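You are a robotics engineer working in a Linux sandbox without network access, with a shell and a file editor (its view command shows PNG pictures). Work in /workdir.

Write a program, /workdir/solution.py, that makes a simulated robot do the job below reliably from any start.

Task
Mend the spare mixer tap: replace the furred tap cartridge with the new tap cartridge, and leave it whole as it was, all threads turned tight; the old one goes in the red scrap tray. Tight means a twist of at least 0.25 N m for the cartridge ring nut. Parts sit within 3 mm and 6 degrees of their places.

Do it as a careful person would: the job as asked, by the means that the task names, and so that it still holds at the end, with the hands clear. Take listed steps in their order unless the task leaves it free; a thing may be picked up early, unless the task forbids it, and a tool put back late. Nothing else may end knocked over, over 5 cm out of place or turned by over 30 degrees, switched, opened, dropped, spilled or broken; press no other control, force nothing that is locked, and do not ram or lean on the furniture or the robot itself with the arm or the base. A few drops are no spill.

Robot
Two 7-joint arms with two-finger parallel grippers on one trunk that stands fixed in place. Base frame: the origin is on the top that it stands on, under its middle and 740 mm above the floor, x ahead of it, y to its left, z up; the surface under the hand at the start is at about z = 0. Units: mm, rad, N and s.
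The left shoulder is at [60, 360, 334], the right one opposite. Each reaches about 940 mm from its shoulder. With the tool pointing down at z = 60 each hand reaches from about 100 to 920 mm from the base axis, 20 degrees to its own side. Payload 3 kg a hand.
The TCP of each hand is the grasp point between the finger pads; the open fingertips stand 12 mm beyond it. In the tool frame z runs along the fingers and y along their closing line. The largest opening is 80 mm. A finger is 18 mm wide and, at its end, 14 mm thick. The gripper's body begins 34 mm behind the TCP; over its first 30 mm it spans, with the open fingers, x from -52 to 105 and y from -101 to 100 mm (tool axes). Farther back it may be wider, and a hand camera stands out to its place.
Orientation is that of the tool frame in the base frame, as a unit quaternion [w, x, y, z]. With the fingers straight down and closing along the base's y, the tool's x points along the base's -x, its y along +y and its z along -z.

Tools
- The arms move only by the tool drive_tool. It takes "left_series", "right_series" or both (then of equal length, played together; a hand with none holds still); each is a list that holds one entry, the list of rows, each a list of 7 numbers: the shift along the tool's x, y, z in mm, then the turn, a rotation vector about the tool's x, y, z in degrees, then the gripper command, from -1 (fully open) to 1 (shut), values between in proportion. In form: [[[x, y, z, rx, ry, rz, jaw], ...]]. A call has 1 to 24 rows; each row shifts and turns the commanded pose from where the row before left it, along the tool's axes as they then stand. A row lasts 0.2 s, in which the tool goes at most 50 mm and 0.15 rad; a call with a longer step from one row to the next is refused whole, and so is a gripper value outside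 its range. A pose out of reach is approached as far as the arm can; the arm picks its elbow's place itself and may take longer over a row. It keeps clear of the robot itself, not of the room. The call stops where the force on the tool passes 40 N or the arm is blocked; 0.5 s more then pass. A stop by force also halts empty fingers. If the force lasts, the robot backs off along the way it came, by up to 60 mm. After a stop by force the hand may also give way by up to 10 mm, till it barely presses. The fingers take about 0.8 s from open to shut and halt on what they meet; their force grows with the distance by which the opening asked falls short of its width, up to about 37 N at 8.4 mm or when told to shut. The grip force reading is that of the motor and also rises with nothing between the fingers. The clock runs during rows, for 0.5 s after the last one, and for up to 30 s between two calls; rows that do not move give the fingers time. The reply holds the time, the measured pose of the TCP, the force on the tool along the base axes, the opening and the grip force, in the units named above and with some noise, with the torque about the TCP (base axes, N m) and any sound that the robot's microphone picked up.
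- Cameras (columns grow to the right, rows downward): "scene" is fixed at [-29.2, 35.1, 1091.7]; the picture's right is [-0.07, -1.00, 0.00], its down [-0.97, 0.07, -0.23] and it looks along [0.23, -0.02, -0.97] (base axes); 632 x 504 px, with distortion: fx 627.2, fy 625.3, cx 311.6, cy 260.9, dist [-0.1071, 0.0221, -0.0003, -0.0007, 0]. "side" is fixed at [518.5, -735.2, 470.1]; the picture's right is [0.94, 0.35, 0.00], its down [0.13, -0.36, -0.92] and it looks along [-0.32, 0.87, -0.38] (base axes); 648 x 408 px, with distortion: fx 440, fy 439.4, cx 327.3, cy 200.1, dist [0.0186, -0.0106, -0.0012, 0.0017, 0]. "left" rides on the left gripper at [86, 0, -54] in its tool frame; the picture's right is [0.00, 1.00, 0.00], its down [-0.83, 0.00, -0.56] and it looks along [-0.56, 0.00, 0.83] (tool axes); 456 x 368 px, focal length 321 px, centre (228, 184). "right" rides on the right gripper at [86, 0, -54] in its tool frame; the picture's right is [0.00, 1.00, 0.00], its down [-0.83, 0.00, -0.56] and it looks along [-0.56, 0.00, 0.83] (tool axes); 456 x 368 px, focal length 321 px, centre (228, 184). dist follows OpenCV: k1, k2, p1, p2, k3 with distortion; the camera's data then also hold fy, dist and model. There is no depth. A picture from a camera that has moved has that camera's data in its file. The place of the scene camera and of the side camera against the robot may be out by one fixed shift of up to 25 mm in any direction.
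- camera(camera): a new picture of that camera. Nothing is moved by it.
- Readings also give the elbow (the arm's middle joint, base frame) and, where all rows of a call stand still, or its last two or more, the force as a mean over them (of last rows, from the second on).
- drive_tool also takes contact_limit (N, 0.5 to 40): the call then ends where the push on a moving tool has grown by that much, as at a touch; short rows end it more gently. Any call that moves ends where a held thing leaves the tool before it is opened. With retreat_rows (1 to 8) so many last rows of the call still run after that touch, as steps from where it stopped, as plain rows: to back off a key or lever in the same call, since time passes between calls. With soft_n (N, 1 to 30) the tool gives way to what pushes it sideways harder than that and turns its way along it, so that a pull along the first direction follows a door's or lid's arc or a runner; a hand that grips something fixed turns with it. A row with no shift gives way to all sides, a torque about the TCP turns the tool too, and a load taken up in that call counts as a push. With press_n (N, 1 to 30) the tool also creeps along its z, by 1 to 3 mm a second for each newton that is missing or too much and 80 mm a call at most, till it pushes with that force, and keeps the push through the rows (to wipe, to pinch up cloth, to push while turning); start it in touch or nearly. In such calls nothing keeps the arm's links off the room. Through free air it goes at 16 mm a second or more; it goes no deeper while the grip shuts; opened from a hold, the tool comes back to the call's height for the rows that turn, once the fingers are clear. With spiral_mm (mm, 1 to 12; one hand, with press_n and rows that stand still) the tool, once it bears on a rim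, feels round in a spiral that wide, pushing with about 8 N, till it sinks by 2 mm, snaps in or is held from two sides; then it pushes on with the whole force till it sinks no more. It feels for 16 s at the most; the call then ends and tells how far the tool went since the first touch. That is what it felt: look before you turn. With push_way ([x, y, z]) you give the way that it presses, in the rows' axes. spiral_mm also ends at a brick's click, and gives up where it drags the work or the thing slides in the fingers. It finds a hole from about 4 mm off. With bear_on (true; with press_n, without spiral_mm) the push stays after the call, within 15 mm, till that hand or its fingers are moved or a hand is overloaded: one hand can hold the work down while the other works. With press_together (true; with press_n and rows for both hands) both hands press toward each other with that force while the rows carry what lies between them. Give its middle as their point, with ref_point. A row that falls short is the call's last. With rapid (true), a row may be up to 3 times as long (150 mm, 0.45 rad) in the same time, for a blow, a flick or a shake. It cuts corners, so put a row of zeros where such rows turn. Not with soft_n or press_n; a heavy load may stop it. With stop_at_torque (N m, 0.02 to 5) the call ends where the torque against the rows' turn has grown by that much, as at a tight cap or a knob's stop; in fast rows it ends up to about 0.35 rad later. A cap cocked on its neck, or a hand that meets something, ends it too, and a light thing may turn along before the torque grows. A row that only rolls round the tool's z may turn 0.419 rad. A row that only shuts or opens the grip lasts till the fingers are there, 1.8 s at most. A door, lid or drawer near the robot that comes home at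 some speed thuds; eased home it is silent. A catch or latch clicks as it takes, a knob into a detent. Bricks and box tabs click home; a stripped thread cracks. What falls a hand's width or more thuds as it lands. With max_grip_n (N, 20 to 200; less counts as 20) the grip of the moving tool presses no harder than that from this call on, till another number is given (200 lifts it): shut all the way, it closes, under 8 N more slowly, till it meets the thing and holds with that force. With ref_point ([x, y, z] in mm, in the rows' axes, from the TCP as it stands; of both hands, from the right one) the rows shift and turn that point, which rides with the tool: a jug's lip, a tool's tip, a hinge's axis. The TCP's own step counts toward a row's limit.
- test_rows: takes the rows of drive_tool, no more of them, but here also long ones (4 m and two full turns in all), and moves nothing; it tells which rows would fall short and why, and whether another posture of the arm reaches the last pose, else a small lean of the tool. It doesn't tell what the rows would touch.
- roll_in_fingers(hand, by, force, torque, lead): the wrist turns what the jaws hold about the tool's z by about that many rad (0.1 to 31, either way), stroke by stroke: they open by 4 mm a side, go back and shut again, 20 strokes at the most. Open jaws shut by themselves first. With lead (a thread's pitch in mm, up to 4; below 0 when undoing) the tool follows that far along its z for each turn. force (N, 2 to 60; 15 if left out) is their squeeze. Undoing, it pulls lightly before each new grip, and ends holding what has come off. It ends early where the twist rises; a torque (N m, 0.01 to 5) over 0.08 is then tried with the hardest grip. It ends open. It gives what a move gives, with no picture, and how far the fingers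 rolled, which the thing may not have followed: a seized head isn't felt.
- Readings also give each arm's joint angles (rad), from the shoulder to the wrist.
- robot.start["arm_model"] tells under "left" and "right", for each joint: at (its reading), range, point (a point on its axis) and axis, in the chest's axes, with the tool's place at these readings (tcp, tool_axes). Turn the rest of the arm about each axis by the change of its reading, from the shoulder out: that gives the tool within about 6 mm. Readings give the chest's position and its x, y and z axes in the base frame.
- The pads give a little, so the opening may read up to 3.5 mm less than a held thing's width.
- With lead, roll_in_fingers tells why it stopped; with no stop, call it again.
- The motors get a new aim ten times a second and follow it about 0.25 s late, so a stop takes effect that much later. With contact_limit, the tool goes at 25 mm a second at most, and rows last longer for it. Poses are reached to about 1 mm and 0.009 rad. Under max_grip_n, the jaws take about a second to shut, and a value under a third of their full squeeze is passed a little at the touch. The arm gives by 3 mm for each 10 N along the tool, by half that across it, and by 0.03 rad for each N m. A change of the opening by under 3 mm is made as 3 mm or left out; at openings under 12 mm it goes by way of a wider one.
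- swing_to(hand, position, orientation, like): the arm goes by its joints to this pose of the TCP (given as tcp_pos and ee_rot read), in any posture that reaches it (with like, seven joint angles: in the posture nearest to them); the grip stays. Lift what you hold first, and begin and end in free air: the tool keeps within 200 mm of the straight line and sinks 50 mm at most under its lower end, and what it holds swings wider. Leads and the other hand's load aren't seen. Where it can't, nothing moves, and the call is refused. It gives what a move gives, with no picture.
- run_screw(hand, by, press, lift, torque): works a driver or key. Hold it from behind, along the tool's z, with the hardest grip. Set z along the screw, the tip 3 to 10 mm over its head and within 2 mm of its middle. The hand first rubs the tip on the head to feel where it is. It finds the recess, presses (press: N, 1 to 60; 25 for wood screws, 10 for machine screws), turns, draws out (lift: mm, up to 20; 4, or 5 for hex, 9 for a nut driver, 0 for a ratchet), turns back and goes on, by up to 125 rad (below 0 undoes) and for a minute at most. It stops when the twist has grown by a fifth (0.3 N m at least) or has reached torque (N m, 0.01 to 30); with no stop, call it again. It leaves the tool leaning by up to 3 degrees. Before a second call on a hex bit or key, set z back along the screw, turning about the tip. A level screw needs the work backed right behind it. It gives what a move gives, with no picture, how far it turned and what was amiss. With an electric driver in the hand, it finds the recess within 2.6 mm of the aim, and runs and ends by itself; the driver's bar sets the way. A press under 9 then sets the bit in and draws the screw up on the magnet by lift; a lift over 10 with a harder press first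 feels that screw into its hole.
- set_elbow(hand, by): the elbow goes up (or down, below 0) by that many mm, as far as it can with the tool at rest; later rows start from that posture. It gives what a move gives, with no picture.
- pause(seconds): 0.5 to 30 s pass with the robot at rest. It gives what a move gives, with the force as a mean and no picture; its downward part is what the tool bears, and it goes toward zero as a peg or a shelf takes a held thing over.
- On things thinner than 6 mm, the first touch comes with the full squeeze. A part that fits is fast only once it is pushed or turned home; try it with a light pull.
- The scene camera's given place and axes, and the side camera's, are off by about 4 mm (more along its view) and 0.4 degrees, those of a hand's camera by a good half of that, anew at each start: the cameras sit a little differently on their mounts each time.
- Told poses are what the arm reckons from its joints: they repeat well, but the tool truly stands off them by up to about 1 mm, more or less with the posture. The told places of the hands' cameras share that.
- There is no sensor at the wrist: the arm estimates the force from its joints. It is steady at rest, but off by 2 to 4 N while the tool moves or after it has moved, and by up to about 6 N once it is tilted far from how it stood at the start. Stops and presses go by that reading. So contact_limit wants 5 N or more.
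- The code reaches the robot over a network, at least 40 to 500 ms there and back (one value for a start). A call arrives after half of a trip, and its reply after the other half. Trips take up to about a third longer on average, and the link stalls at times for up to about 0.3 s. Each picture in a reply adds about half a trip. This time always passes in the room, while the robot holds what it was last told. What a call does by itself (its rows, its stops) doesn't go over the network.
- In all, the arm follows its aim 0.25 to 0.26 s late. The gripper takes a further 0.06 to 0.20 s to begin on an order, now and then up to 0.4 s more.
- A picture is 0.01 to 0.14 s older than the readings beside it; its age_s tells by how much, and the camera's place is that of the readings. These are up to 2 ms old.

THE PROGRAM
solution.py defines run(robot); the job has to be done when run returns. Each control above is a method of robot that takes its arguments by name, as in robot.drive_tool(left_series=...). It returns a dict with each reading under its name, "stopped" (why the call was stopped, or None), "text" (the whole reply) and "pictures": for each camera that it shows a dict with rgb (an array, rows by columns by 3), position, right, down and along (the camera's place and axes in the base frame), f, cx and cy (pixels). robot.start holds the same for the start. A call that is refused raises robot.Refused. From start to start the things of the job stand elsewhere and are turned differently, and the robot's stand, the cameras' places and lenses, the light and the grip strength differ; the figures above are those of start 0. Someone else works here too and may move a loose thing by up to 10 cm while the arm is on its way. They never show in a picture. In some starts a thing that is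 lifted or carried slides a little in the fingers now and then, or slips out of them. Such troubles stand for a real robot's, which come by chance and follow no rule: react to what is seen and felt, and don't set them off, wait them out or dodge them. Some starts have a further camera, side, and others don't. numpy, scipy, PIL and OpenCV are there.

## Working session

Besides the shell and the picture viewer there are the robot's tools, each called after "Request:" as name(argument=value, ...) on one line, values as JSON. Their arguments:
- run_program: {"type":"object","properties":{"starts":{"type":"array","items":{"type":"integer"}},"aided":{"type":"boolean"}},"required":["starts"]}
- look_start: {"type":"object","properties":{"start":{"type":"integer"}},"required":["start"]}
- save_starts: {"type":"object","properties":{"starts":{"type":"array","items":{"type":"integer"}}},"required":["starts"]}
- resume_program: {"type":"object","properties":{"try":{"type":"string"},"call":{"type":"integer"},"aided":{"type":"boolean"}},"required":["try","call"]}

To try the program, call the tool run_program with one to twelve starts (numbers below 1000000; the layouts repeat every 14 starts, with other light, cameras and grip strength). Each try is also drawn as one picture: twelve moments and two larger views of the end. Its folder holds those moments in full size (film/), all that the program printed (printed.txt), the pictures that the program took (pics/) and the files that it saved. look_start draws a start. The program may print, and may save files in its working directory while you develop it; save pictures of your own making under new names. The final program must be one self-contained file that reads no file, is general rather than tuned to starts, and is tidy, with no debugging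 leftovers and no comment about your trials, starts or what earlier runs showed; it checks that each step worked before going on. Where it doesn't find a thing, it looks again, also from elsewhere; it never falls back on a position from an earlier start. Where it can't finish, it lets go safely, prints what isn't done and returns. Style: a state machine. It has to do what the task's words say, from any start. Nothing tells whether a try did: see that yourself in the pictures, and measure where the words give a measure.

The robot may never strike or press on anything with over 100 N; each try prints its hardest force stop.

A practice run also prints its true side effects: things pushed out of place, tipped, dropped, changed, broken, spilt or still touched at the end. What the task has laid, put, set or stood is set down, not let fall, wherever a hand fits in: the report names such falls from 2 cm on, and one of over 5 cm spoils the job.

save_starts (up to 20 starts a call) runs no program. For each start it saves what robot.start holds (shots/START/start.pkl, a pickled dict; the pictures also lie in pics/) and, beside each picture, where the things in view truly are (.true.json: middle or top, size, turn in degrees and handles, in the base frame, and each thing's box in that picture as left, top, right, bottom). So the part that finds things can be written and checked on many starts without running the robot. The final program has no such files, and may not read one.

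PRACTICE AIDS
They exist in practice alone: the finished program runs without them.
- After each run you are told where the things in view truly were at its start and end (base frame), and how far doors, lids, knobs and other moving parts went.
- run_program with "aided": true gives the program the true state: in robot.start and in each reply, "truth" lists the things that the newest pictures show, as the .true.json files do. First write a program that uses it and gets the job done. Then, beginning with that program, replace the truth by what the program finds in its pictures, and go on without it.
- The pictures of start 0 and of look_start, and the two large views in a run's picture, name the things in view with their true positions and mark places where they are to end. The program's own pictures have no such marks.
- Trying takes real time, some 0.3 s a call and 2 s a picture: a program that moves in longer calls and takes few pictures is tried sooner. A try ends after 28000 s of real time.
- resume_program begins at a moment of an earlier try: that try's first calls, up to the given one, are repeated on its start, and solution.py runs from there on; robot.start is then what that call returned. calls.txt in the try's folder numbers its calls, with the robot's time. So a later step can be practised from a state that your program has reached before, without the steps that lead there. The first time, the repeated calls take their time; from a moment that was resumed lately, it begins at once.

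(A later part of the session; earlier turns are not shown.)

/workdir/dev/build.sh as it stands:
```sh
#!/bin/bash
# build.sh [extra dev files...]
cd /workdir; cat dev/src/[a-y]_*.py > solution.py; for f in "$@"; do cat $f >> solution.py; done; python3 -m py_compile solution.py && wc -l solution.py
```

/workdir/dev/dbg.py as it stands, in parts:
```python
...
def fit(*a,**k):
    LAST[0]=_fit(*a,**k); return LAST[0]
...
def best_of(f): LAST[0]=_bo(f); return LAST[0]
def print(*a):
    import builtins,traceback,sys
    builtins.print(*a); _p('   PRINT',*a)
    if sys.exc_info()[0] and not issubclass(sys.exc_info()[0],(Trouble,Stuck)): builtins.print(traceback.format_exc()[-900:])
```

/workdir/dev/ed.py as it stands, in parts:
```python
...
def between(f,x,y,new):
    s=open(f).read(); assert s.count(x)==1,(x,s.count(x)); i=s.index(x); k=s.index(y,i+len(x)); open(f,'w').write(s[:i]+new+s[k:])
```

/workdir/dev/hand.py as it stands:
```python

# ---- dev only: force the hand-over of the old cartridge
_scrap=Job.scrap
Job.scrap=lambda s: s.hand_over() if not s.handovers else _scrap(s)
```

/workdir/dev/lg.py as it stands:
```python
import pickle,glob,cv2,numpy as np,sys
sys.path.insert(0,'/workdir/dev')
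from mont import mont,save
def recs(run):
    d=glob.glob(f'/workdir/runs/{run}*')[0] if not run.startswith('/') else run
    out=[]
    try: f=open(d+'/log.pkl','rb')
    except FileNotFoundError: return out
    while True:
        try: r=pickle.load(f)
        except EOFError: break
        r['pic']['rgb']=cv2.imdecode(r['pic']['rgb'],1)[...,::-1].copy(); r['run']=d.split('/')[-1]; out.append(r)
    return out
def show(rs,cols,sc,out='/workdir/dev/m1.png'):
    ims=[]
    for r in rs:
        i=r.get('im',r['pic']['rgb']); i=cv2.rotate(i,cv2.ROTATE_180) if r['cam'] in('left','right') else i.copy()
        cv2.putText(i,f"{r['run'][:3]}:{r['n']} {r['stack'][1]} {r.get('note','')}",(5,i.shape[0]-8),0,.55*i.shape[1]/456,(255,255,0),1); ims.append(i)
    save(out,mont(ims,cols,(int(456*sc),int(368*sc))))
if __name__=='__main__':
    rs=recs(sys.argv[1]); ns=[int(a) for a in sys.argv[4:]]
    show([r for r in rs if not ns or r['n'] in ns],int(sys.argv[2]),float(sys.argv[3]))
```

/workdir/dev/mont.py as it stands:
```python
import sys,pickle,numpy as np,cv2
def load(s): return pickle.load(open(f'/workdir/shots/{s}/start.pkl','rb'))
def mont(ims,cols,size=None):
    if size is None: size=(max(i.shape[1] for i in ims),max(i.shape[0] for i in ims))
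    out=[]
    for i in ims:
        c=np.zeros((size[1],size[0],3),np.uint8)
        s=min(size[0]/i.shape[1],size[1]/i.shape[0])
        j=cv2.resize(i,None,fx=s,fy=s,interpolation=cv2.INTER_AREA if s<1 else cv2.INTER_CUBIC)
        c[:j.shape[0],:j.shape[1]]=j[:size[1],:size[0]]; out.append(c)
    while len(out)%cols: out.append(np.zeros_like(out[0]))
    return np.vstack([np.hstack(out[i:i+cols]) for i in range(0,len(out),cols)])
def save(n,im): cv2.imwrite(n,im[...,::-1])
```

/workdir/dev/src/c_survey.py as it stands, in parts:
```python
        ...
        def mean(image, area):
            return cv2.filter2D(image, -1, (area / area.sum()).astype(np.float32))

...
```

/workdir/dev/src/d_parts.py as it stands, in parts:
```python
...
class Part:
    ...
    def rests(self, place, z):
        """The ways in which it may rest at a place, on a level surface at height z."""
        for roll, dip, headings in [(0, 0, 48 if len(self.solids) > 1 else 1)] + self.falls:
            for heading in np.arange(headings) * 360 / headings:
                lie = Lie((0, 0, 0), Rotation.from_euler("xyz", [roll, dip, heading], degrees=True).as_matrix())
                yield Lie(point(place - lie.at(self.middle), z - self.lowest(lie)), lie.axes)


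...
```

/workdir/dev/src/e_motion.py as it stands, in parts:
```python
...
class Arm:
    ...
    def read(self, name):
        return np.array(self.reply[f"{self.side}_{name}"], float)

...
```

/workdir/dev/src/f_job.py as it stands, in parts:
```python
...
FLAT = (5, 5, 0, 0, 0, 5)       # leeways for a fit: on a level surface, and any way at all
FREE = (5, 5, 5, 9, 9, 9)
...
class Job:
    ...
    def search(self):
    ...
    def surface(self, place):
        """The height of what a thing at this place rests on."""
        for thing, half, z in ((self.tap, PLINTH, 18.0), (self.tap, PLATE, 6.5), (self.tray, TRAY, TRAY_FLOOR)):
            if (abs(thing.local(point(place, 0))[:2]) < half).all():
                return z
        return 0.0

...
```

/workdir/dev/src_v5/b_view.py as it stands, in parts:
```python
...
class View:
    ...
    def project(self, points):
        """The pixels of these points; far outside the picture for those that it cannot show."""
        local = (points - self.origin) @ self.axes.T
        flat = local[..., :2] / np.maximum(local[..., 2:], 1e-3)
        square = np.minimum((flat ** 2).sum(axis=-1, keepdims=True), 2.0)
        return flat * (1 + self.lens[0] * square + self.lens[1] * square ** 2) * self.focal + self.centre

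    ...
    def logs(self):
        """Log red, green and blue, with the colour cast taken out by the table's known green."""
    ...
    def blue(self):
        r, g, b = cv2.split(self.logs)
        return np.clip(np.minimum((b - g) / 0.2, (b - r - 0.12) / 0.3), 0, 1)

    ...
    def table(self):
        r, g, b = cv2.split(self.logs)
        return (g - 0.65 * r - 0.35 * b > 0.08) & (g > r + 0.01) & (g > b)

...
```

Request:
run_program(starts=[55,76,72,70], aided=true)

```text
start 55: the program ran to its end; ended at 845 s after 433 calls; force stops 0; side effects: none; picture: runs/056_start55/film.png
truly, at the start (base frame, mm): new tap cartridge middle [131.0, 57.0, 34.0], turned -92.0 degrees; cartridge ring nut middle [210.0, 240.0, 96.0], turned 180.0 degrees; mixer lever middle [210.0, 274.0, 129.0], turned 180.0 degrees; scrap dish top [205.0, -260.0, 4.0], turned -90.0 degrees; leaflet middle [552.0, 52.0, 133.0], turned -94.0 degrees; hobby tool box lid middle [634.0, 590.0, 167.0], turned to -0.0 degrees (shut 0.0, open 105.0); hobby tool box middle [635.0, 590.0, 62.0], turned -90.0 degrees
truly, at the end (base frame, mm): new tap cartridge middle [210.0, 240.0, 95.0], turned 148.0 degrees; cartridge ring nut middle [210.0, 240.0, 96.0], turned -85.0 degrees; mixer lever middle [210.0, 274.0, 129.0], turned -179.0 degrees; furred tap cartridge middle [195.0, -271.0, 21.0], turned 133.0 degrees; scrap dish top [205.0, -260.0, 4.0], turned -90.0 degrees
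truly, parts that move: hobby tool box lid turns from 0 (shut) to 105 (open) degrees: -0 at the start, -0 to -0 on the way, -0 at the end; fourth socket switch turns from -7 (shut) to 7 (open) degrees: 7 at the start, 7 to 7 on the way, 7 at the end; third socket switch turns from -7 (shut) to 7 (open) degrees: -7 at the start, -7 to -7 on the way, -7 at the end
fetch: the part has slipped
Looking for the old cartridge.
fetch: the part has slipped
Looking for the old cartridge.
The tap has its new cartridge, and the old one is in the scrap tray.

start 76: the program ran to its end; ended at 803 s after 445 calls; force stops 0; side effects: none; picture: runs/056_start76/film.png
truly, at the start (base frame, mm): new tap cartridge middle [193.0, -54.0, 34.0], turned -52.0 degrees; cartridge ring nut middle [260.0, 140.0, 96.0], turned -180.0 degrees; mixer lever middle [260.0, 174.0, 129.0], turned -180.0 degrees; scrap dish top [255.0, -360.0, 4.0], turned -90.0 degrees; third socket switch middle [809.0, -405.0, 287.0], turned to -7.0 degrees (shut -7.0, open 7.0); leaflet middle [564.0, 37.0, 133.0], turned -98.0 degrees; hobby tool box lid middle [684.0, 490.0, 167.0], turned to -0.0 degrees (shut 0.0, open 105.0)
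truly, at the end (base frame, mm): new tap cartridge middle [193.0, -54.0, 34.0], turned -52.0 degrees; cartridge ring nut middle [308.0, -23.0, 13.0], turned -173.0 degrees; mixer lever middle [371.0, 364.0, 16.0], turned 175.0 degrees; furred tap cartridge middle [309.0, -154.0, 34.0], turned 148.0 degrees; scrap dish top [255.0, -360.0, 4.0], turned -90.0 degrees; fourth socket switch middle [809.0, -435.0, 287.0], turned to 7.0 degrees (shut -7.0, open 7.0); third socket switch middle [809.0, -405.0, 287.0], turned to -7.0 degrees (shut -7.0, open 7.0)
truly, parts that move: third socket switch turns from -7 (shut) to 7 (open) degrees: -7 at the start, -7 to -7 on the way, -7 at the end; hobby tool box lid turns from 0 (shut) to 105 (open) degrees: -0 at the start, -0 to -0 on the way, -0 at the end; fourth socket switch turns from -7 (shut) to 7 (open) degrees: 7 at the start, 7 to 7 on the way, 7 at the end
park: the part has slipped
Looking for the lever.
fetch: the part has slipped
Looking for the old cartridge.
Giving up: the old cartridge is nowhere to be found within reach.
Not done: the old cartridge is not in the tray; the new cartridge is not fitted; the ring nut is not fitted; the lever is not fitted

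start 72: the program ran to its end; ended at 724 s after 435 calls; force stops 0; side effects: none; picture: runs/056_start72/film.png
truly, at the start (base frame, mm): new tap cartridge middle [336.0, 303.0, 34.0], turned -82.0 degrees; cartridge ring nut middle [210.0, 290.0, 96.0], turned 180.0 degrees; mixer lever middle [210.0, 324.0, 129.0], turned 180.0 degrees; scrap dish top [205.0, -210.0, 4.0], turned -90.0 degrees; leaflet middle [547.0, 103.0, 133.0], turned -82.0 degrees; hobby tool box lid middle [634.0, 640.0, 167.0], turned to -0.0 degrees (shut 0.0, open 105.0); third socket switch middle [758.0, -255.0, 287.0], turned to -7.0 degrees (shut -7.0, open 7.0); fourth socket switch middle [758.0, -285.0, 287.0], turned to 7.0 degrees (shut -7.0, open 7.0); hobby tool box middle [635.0, 640.0, 62.0], turned -90.0 degrees
truly, at the end (base frame, mm): new tap cartridge middle [210.0, 290.0, 95.0], turned -169.0 degrees; cartridge ring nut middle [210.0, 290.0, 96.0], turned -141.0 degrees; mixer lever middle [210.0, 324.0, 129.0], turned 180.0 degrees; furred tap cartridge middle [200.0, -209.0, 38.0], turned 12.0 degrees; scrap dish top [205.0, -210.0, 4.0], turned -90.0 degrees; fourth socket switch middle [758.0, -285.0, 287.0], turned to 7.0 degrees (shut -7.0, open 7.0); third socket switch middle [758.0, -255.0, 287.0], turned to -7.0 degrees (shut -7.0, open 7.0)
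truly, parts that move: hobby tool box lid turns from 0 (shut) to 105 (open) degrees: -0 at the start, -0 to -0 on the way, -0 at the end; third socket switch turns from -7 (shut) to 7 (open) degrees: -7 at the start, -7 to -7 on the way, -7 at the end; fourth socket switch turns from -7 (shut) to 7 (open) degrees: 7 at the start, 7 to 7 on the way, 7 at the end
Looking for the old cartridge.
The tap has its new cartridge, and the old one is in the scrap tray.

start 70: the program ran to its end; ended at 663 s after 351 calls; force stops 0; side effects: none; picture: runs/056_start70/film.png
truly, at the start (base frame, mm): new tap cartridge middle [171.0, -4.0, 34.0], turned -99.0 degrees; cartridge ring nut middle [260.0, 240.0, 96.0], turned -180.0 degrees; mixer lever middle [260.0, 274.0, 129.0], turned -180.0 degrees; scrap dish top [255.0, -260.0, 4.0], turned -90.0 degrees; leaflet middle [572.0, 45.0, 133.0], turned -94.0 degrees; hobby tool box lid middle [684.0, 590.0, 167.0], turned to -0.0 degrees (shut 0.0, open 105.0)
truly, at the end (base frame, mm): new tap cartridge middle [260.0, 240.0, 95.0], turned 171.0 degrees; cartridge ring nut middle [260.0, 240.0, 96.0], turned -69.0 degrees; mixer lever middle [260.0, 274.0, 129.0], turned 180.0 degrees; furred tap cartridge middle [250.0, -266.0, 38.0], turned 117.0 degrees; scrap dish top [255.0, -260.0, 4.0], turned -90.0 degrees
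truly, parts that move: hobby tool box lid turns from 0 (shut) to 105 (open) degrees: -0 at the start, -0 to -0 on the way, -0 at the end; fourth socket switch turns from -7 (shut) to 7 (open) degrees: 7 at the start, 7 to 7 on the way, 7 at the end
The tap has its new cartridge, and the old one is in the scrap tray.
```

```bash
cd /workdir; sed -n '/FETCH old/,$p' runs/056_start76/dbg.txt | sed -E 's/F\[[^]]*\] Mz[^ ]* //; s/new ta.*\| furred/furred/; s/new ta.*//' | cut -c1-170 | awk '/fetch: the part has slipped/{p=1} {b[NR]=$0} END{for(i=1;i<=NR;i++) if(b[i]~/fetch: the part has slipped/){s=i;break}; for(i=s-14;i<s+62;i++) print b[i]}'
```

```text
  169 swing l t308 [305.3 701.3 430.2] 54.3 -0.3 o80.0 g0 q3 -0.0  
  170 swing l t310 [454.9 503.2 430.2] 20.0 -0.2 o80.0 g0 q3 0.0  
  171 drive l t312 [454.8 503.6 430.2] 20.0 -0.2 o58.0 g0 q3 0.0  
  173 drive l t316 [ 307.1 -154.7  429.4] -44.8 -0.2 o58.0 g0 q3 0.8  
  174 drive l t319 [ 306.6 -154.6  137.2] -44.9 -0.1 o58.0 g0 q3 0.6  
  175 set_e l t320 [ 307.  -154.5  137.2] -44.8 -0.2 o58.0 g0 q3 0.4  
  176 pic left ['see_again', 'g'] furred [308, -155, 34] 143 0
    176 see_again True old cartridge [ 311.3 -156.4    0. ] h56 t0 share 0.48
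  177 drive l t324 [ 311. -156.   78.] -44.4 0.2 o58.0 g0 q3 0.4  
  178 pic left ['see_again', 'g'] furred [308, -155, 34] 143 0
    178 see_again True old cartridge [ 311.6 -156.6    0. ] h56 t0 share 0.49
  179 drive l t327 [ 311.4 -156.5   50.3] -44.4 0.2 o58.0 g0 q3 0.3  
  180 drive l t329 [ 311.4 -156.4   50.2] -44.4 0.2 o22.8 g34 q3 0.3  
  181 drive l t331 [ 311.5 -156.2   85.5] -44.4 -0.2 o0.0 g25 q3 0.4 stopped in row 5 (left hand): the held thing left the tool;  
   PRINT fetch: the part has slipped
181 t331 RECOVER old cartridge left
  182 drive l t332 [ 311.5 -156.4   85.4] -44.4 -0.2 o0.0 g25 q3 0.4  
   PRINT Looking for the old cartridge.
  183 drive l t333 [ 311.5 -156.4   85.3] -44.4 -0.2 o40.0 g0 q3 0.4  
  184 drive l t335 [ 311.1 -156.3  115.5] -44.4 -0.2 o40.0 g0 q3 0.4  
  185 drive l t337 [ 311.5 -156.5  156.1] -44.4 -0.2 o40.0 g0 q3 0.5  
185 t337 SEARCH old cartridge left
  186 drive l t338 [ 311.5 -156.5  156. ] -44.4 -0.2 o80.0 g0 q3 0.5  
  188 drive l t340 [272.4 -88.6 168.1] -59.9 0.1 o80.0 g0 q3 0.6  
  189 pic left ['look_at', 'search'] furred [309, -154, 34] 148 0
    189 guesses  [([312.0, -157.0, 0.0], 0), ([478.0, -96.0, 17.0], 90)] share 0.30
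  190 drive l t343 [272.4 -88.7 168.1] -59.9 -0.1 o80.0 g0 q3 0.6  
  192 drive l t346 [ 328.4 -141.5  105.1] -135.3 -0.2 o80.0 g0 q3 0.6  
  193 set_e l t347 [ 328.6 -141.5  105.1] -135.0 -0.3 o80.0 g0 q3 0.4  
  194 pic left ['look_at', 'confirm'] furred [309, -154, 34] 148 0
    194 confirm   share 0.27
  195 drive l t349 [ 328.4 -141.5  105. ] -135.0 -0.3 o80.0 g0 q3 0.4  
  197 drive l t354 [ 361.4 -109.8  148.1] 15.3 15.1 o80.0 g0 q3 -0.2  
  198 pic left ['look_at', 'confirm'] furred [309, -154, 34] 148 0
    198 confirm   share 0.08
  200 drive l t360 [453.3 503.  431.6] 19.8 0.0 o80.0 g0 q3 -0.7  
  201 set_e l t361 [453.3 502.9 431.4] 19.7 0.0 o80.0 g0 q3 -0.4  
  202 drive l t362 [455.  503.2 430.5] 20.3 0.0 o80.0 g0 q3 -0.4  
  203 swing l t364 [454.9 504.2 429.9] 20.3 0.1 o80.0 g0 q3 -0.0  
  204 drive l t375 [306.7 700.2 429.6] 53.9 0.1 o80.0 g0 q3 -0.3  
  205 swing l t376 [307.1 699.9 430. ] 53.9 0.1 o80.0 g0 q3 -0.0  
  206 drive l t387 [ 75.2 811.3 430. ] 88.1 -0.0 o80.0 g0 q3 -0.3  
  207 swing l t388 [ 75.3 812.  430.3] 88.1 -0.1 o80.0 g0 q3 -0.0  
  208 drive l t401 [-200.2  775.4  430.3] 122.0 0.1 o80.0 g0 q3 -0.3  
  209 swing l t402 [-200.5  775.   429.8] 122.0 0.1 o80.0 g0 q3 -0.1  
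  210 pic scene ['places_to_search', 'search'] furred [309, -154, 34] 148 0
  211 swing l t405 [ 74.5 811.2 430.1] 88.1 0.2 o80.0 g0 q3 -0.0  
  212 swing l t408 [306.8 700.1 429.7] 54.0 -0.1 o80.0 g0 q3 -0.0  
  213 swing l t410 [454.8 503.1 429.8] 20.0 0.0 o80.0 g0 q3 -0.0  
  214 drive l t411 [454.7 503.5 430. ] 20.1 0.0 o80.0 g0 q3 -0.0  
  216 drive l t415 [276.5 -86.1 167.7] -60.1 0.1 o80.0 g0 q3 0.7  
  217 pic left ['look_at', 'search'] furred [309, -154, 34] 148 0
    217 guesses  [([312.0, -157.0, 0.0], 0), ([479.0, -84.0, 17.0], 90)] share 0.33
  218 drive l t418 [276.7 -86.  167.7] -60.0 0.1 o80.0 g0 q3 0.7  
  220 drive l t421 [ 328.6 -141.2  104.5] -135.1 0.1 o80.0 g0 q3 0.7  
  221 set_e l t422 [ 328.5 -141.5  104.8] -134.8 0.3 o80.0 g0 q3 0.4  
  222 pic left ['look_at', 'confirm'] furred [309, -154, 34] 148 0
    222 confirm   share 0.28
  223 drive l t425 [ 328.5 -141.2  104.6] -134.8 0.1 o80.0 g0 q3 0.4  
  225 drive l t429 [363.3 -97.8 148.1] 15.1 14.9 o80.0 g0 q3 -0.1  
  226 pic left ['look_at', 'confirm'] furred [309, -154, 34] 148 0
    226 confirm   share 0.14
  227 drive l t432 [362.9 -97.6 148.2] 15.1 15.0 o80.0 g0 q3 -0.1  
  229 drive l t435 [ 216.1 -242.6  142.5] -90.0 14.8 o80.0 g0 q3 0.5  
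  230 set_e l t436 [ 216.3 -242.4  141.8] -89.7 14.9 o80.0 g0 q3 0.4  
  231 pic left ['look_at', 'search'] furred [309, -154, 34] 148 0
    231 guesses  [([239.0, -323.0, 21.0], 90)] share 0.19
  232 drive l t438 [ 216.2 -242.5  142. ] -89.8 14.9 o80.0 g0 q3 0.4  
  234 drive l t442 [ 280.2 -329.1  104.8] -165.1 14.9 o80.0 g0 q3 0.7  
  235 set_e l t443 [ 280.2 -329.5  104.5] -164.7 14.9 o80.0 g0 q3 0.3  
  236 pic left ['look_at', 'confirm'] furred [309, -154, 34] 148 0
    236 confirm   share -0.06
  237 drive l t445 [ 280.1 -329.4  104.3] -164.7 14.9 o80.0 g0 q3 0.3  
  239 drive l t447 [ 293.5 -402.3  141.5] -119.7 15.1 o80.0 g0 q3 0.1  
  240 pic left ['look_at', 'search'] furred [309, -154, 34] 148 0
    240 guesses  [] share -0.04
```

```bash
cd /workdir/dev; cat > t43.py <<'EOF'
from lg import *
G={'__name__':'s'}; exec(''.join(open(f).read() for f in sorted(glob.glob('src/[a-y]_*.py'))),G)
rs=[r for r in recs('056_start76') if r['n'] in (178,189,194)]; out=[]
for r in rs:
    v=G['View'](r['pic']); c,w=np.maximum(v.project(np.array([312,-157,18.])).astype(int)-25,0)
    print(r['n'],v.blue[w:w+50,c:c+50].sum(),np.median((v.logs-v.logs[...,1:2])[w:w+50,c:c+50],axis=(0,1)),v.table.mean())
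    im=r['pic']['rgb'].copy(); cv2.rectangle(im,(int(c),int(w)),(int(c)+50,int(w)+50),(255,0,0),1); out.append(dict(r,im=im))
for r in rs: out.append(dict(r,im=np.dstack([(G['View'](r['pic']).blue*255).astype(np.uint8)]*3)))
show(out,3,0.9)
EOF
python3 t43.py
```

```text
178 0.0 [ 0.10855913  0.         -0.26427388] 0.8190551106025934
189 0.0 [ 0.0930829  0.        -0.2710569] 0.7917858504958047
194 0.0 [ 0.09637189  0.         -0.3836341 ] 0.8398228928299009
```

View /workdir/dev/m1.png

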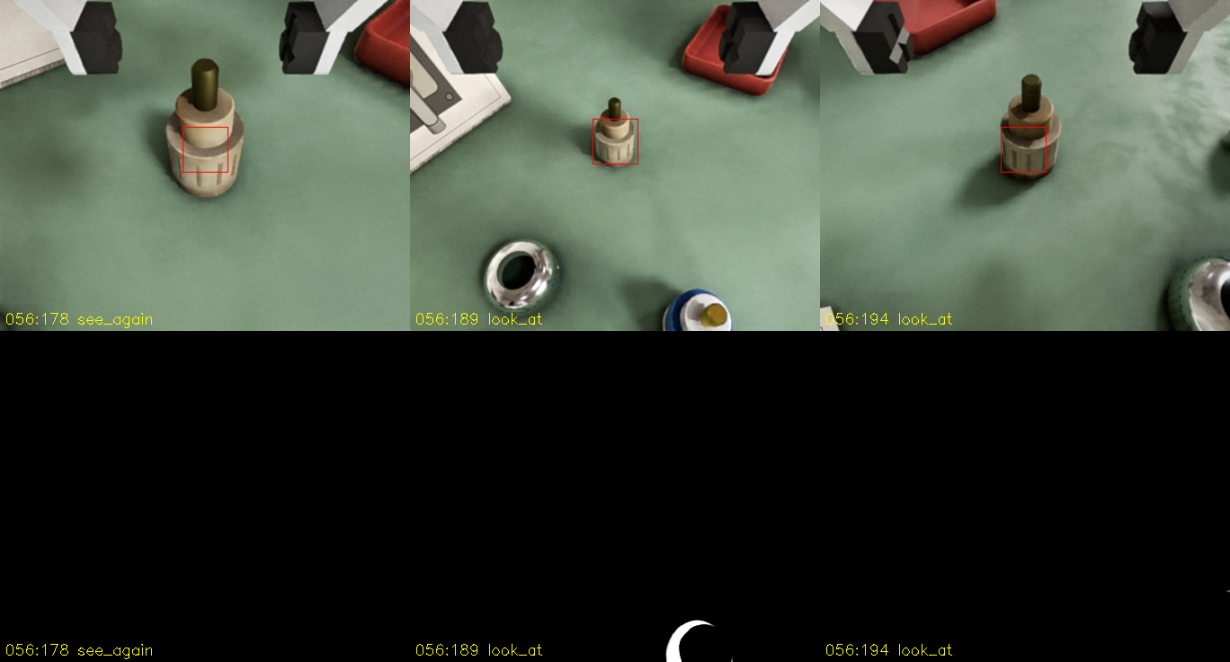

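```bash
cd /workdir/dev; cat > t44.py <<'EOF'
from lg import *
G={'__name__':'s'}; exec(''.join(open(f).read() for f in sorted(glob.glob('src/[a-y]_*.py'))),G)
V={r['n']:G['View'](r['pic']) for r in recs('056_start76') if r['n'] in (189,194)}; O=G['OLD']; p=np.array([312,-157,18.])
for n,v in V.items():
    f=G['search'](O.solids,O.rests(p,0),v,12,G['FLAT']); print(n,f.lie.foot.round(1),round(f.share,2))
f=G['fit'](O.solids,f.lie,list(V.values()),G['FLAT']); print('both',f.lie.foot.round(1),round(f.share,2))
EOF
python3 t44.py; cat > /tmp/x.py <<'EOF'
from ed import *
between(j, '''        lies = [guess, search(part.solids''', '''        column, row = np.maximum(second''', '''        found = search(part.solids, part.rests(place, self.surface(place)), views[1], 12, FLAT)
        if self.arm is self.worker:     # only its camera is measured well enough for two views to agree
            flat, free = (best_of(fit(part.solids, lie, views, leeway) for lie in (guess, found.lie))
                          for leeway in (FLAT, FREE))
            found = free if free.gain > 1.25 * flat.gain else flat
''')
EOF
PYTHONPATH=. python3 /tmp/x.py; grep -n -A22 '    def confirm' src/f_job.py; cd ..; dev/build.sh dev/log.py dev/dbg.py dev/hand.py
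```

```text
189 [ 312.4 -157.3    0. ] 0.42
194 [ 305.8 -157.9    0. ] 0.43
both [ 305.9 -157.8    0. ] 0.03
612:    def confirm(self, part, guess, first):
613-        """Look at a guess closely from another side. Returns the part's lie, if both pictures show it."""
614-        place = guess.at(part.middle)
615-        second = self.look_at(place, 175, first)
616-        if second is None:
617-            return None
618-        if place[2] > 65:
619-            return self.see_on_tap(part, second)
620-        views = [self.unexplained(view) for view in (first, second)]
621-        self.close_views[10:] = self.close_views[10:][-4:] + views
622-        found = search(part.solids, part.rests(place, self.surface(place)), views[1], 12, FLAT)
623-        if self.arm is self.worker:     # only its camera is measured well enough for two views to agree
624-            flat, free = (best_of(fit(part.solids, lie, views, leeway) for lie in (guess, found.lie))
625-                          for leeway in (FLAT, FREE))
626-            found = free if free.gain > 1.25 * flat.gain else flat
627-        column, row = np.maximum(second.project(found.lie.at(part.middle)).astype(int) - 25, 0)
628-        blue = second.blue[row:row + 50, column:column + 50].sum() > 375
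629-        return found.lie if found.share > GLIMPSED and blue == (part is NEW) else None
630-
631-    # Choosing poses.
632-
633-    def yaw_window(self, z, most, opening):
634-        """With the hand over the tap: the widest range of yaw, up to the given one, that it has at this height."""
2034 solution.py
```

Request:
run_program(starts=[76,77], aided=true)

```text
start 76: the program ran to its end; ended at 641 s after 346 calls; force stops 0; side effects: none; picture: runs/057_start76/film.png
truly, at the start (base frame, mm): new tap cartridge middle [193.0, -54.0, 34.0], turned -52.0 degrees; cartridge ring nut middle [260.0, 140.0, 96.0], turned -180.0 degrees; mixer lever middle [260.0, 174.0, 129.0], turned -180.0 degrees; scrap dish top [255.0, -360.0, 4.0], turned -90.0 degrees; third socket switch middle [809.0, -405.0, 287.0], turned to -7.0 degrees (shut -7.0, open 7.0); leaflet middle [564.0, 37.0, 133.0], turned -98.0 degrees; hobby tool box lid middle [684.0, 490.0, 167.0], turned to -0.0 degrees (shut 0.0, open 105.0)
truly, at the end (base frame, mm): new tap cartridge middle [259.0, 140.0, 95.0], turned 13.0 degrees; cartridge ring nut middle [260.0, 140.0, 96.0], turned 8.0 degrees; mixer lever middle [260.0, 173.0, 129.0], turned 179.0 degrees; furred tap cartridge middle [250.0, -373.0, 38.0], turned 93.0 degrees; scrap dish top [255.0, -360.0, 4.0], turned -90.0 degrees; fourth socket switch middle [809.0, -435.0, 287.0], turned to 7.0 degrees (shut -7.0, open 7.0); third socket switch middle [809.0, -405.0, 287.0], turned to -7.0 degrees (shut -7.0, open 7.0)
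truly, parts that move: third socket switch turns from -7 (shut) to 7 (open) degrees: -7 at the start, -7 to -7 on the way, -7 at the end; hobby tool box lid turns from 0 (shut) to 105 (open) degrees: -0 at the start, -0 to -0 on the way, -0 at the end; fourth socket switch turns from -7 (shut) to 7 (open) degrees: 7 at the start, 7 to 7 on the way, 7 at the end
The tap has its new cartridge, and the old one is in the scrap tray.

start 77: the program ran to its end; ended at 648 s after 365 calls; force stops 0; side effects: none; picture: runs/057_start77/film.png
truly, at the start (base frame, mm): new tap cartridge middle [103.0, 79.0, 34.0], turned 28.0 degrees; cartridge ring nut middle [260.0, 140.0, 96.0], turned 180.0 degrees; mixer lever middle [260.0, 174.0, 129.0], turned 180.0 degrees; scrap dish top [255.0, -360.0, 4.0], turned -90.0 degrees; leaflet middle [553.0, -48.0, 133.0], turned -87.0 degrees; hobby tool box lid middle [684.0, 490.0, 167.0], turned to -0.0 degrees (shut 0.0, open 105.0); third socket switch middle [808.0, -405.0, 287.0], turned to -7.0 degrees (shut -7.0, open 7.0); fourth socket switch middle [808.0, -435.0, 287.0], turned to 7.0 degrees (shut -7.0, open 7.0); hobby tool box middle [685.0, 490.0, 62.0], turned -90.0 degrees
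truly, at the end (base frame, mm): new tap cartridge middle [259.0, 140.0, 95.0], turned -112.0 degrees; cartridge ring nut middle [260.0, 140.0, 96.0], turned -60.0 degrees; mixer lever middle [260.0, 174.0, 129.0], turned -179.0 degrees; furred tap cartridge middle [247.0, -365.0, 38.0], turned -67.0 degrees; scrap dish top [255.0, -360.0, 4.0], turned -90.0 degrees; fourth socket switch middle [808.0, -435.0, 287.0], turned to 7.0 degrees (shut -7.0, open 7.0); third socket switch middle [808.0, -405.0, 287.0], turned to -7.0 degrees (shut -7.0, open 7.0)
truly, parts that move: hobby tool box lid turns from 0 (shut) to 105 (open) degrees: -0 at the start, -0 to -0 on the way, -0 at the end; third socket switch turns from -7 (shut) to 7 (open) degrees: -7 at the start, -7 to -7 on the way, -7 at the end; fourth socket switch turns from -7 (shut) to 7 (open) degrees: 7 at the start, 7 to 7 on the way, 7 at the end
Looking for the old cartridge.
The tap has its new cartridge, and the old one is in the scrap tray.
```

```bash
cd /workdir; dev/build.sh dev/log.py dev/dbg.py
```

```text
2030 solution.py
```

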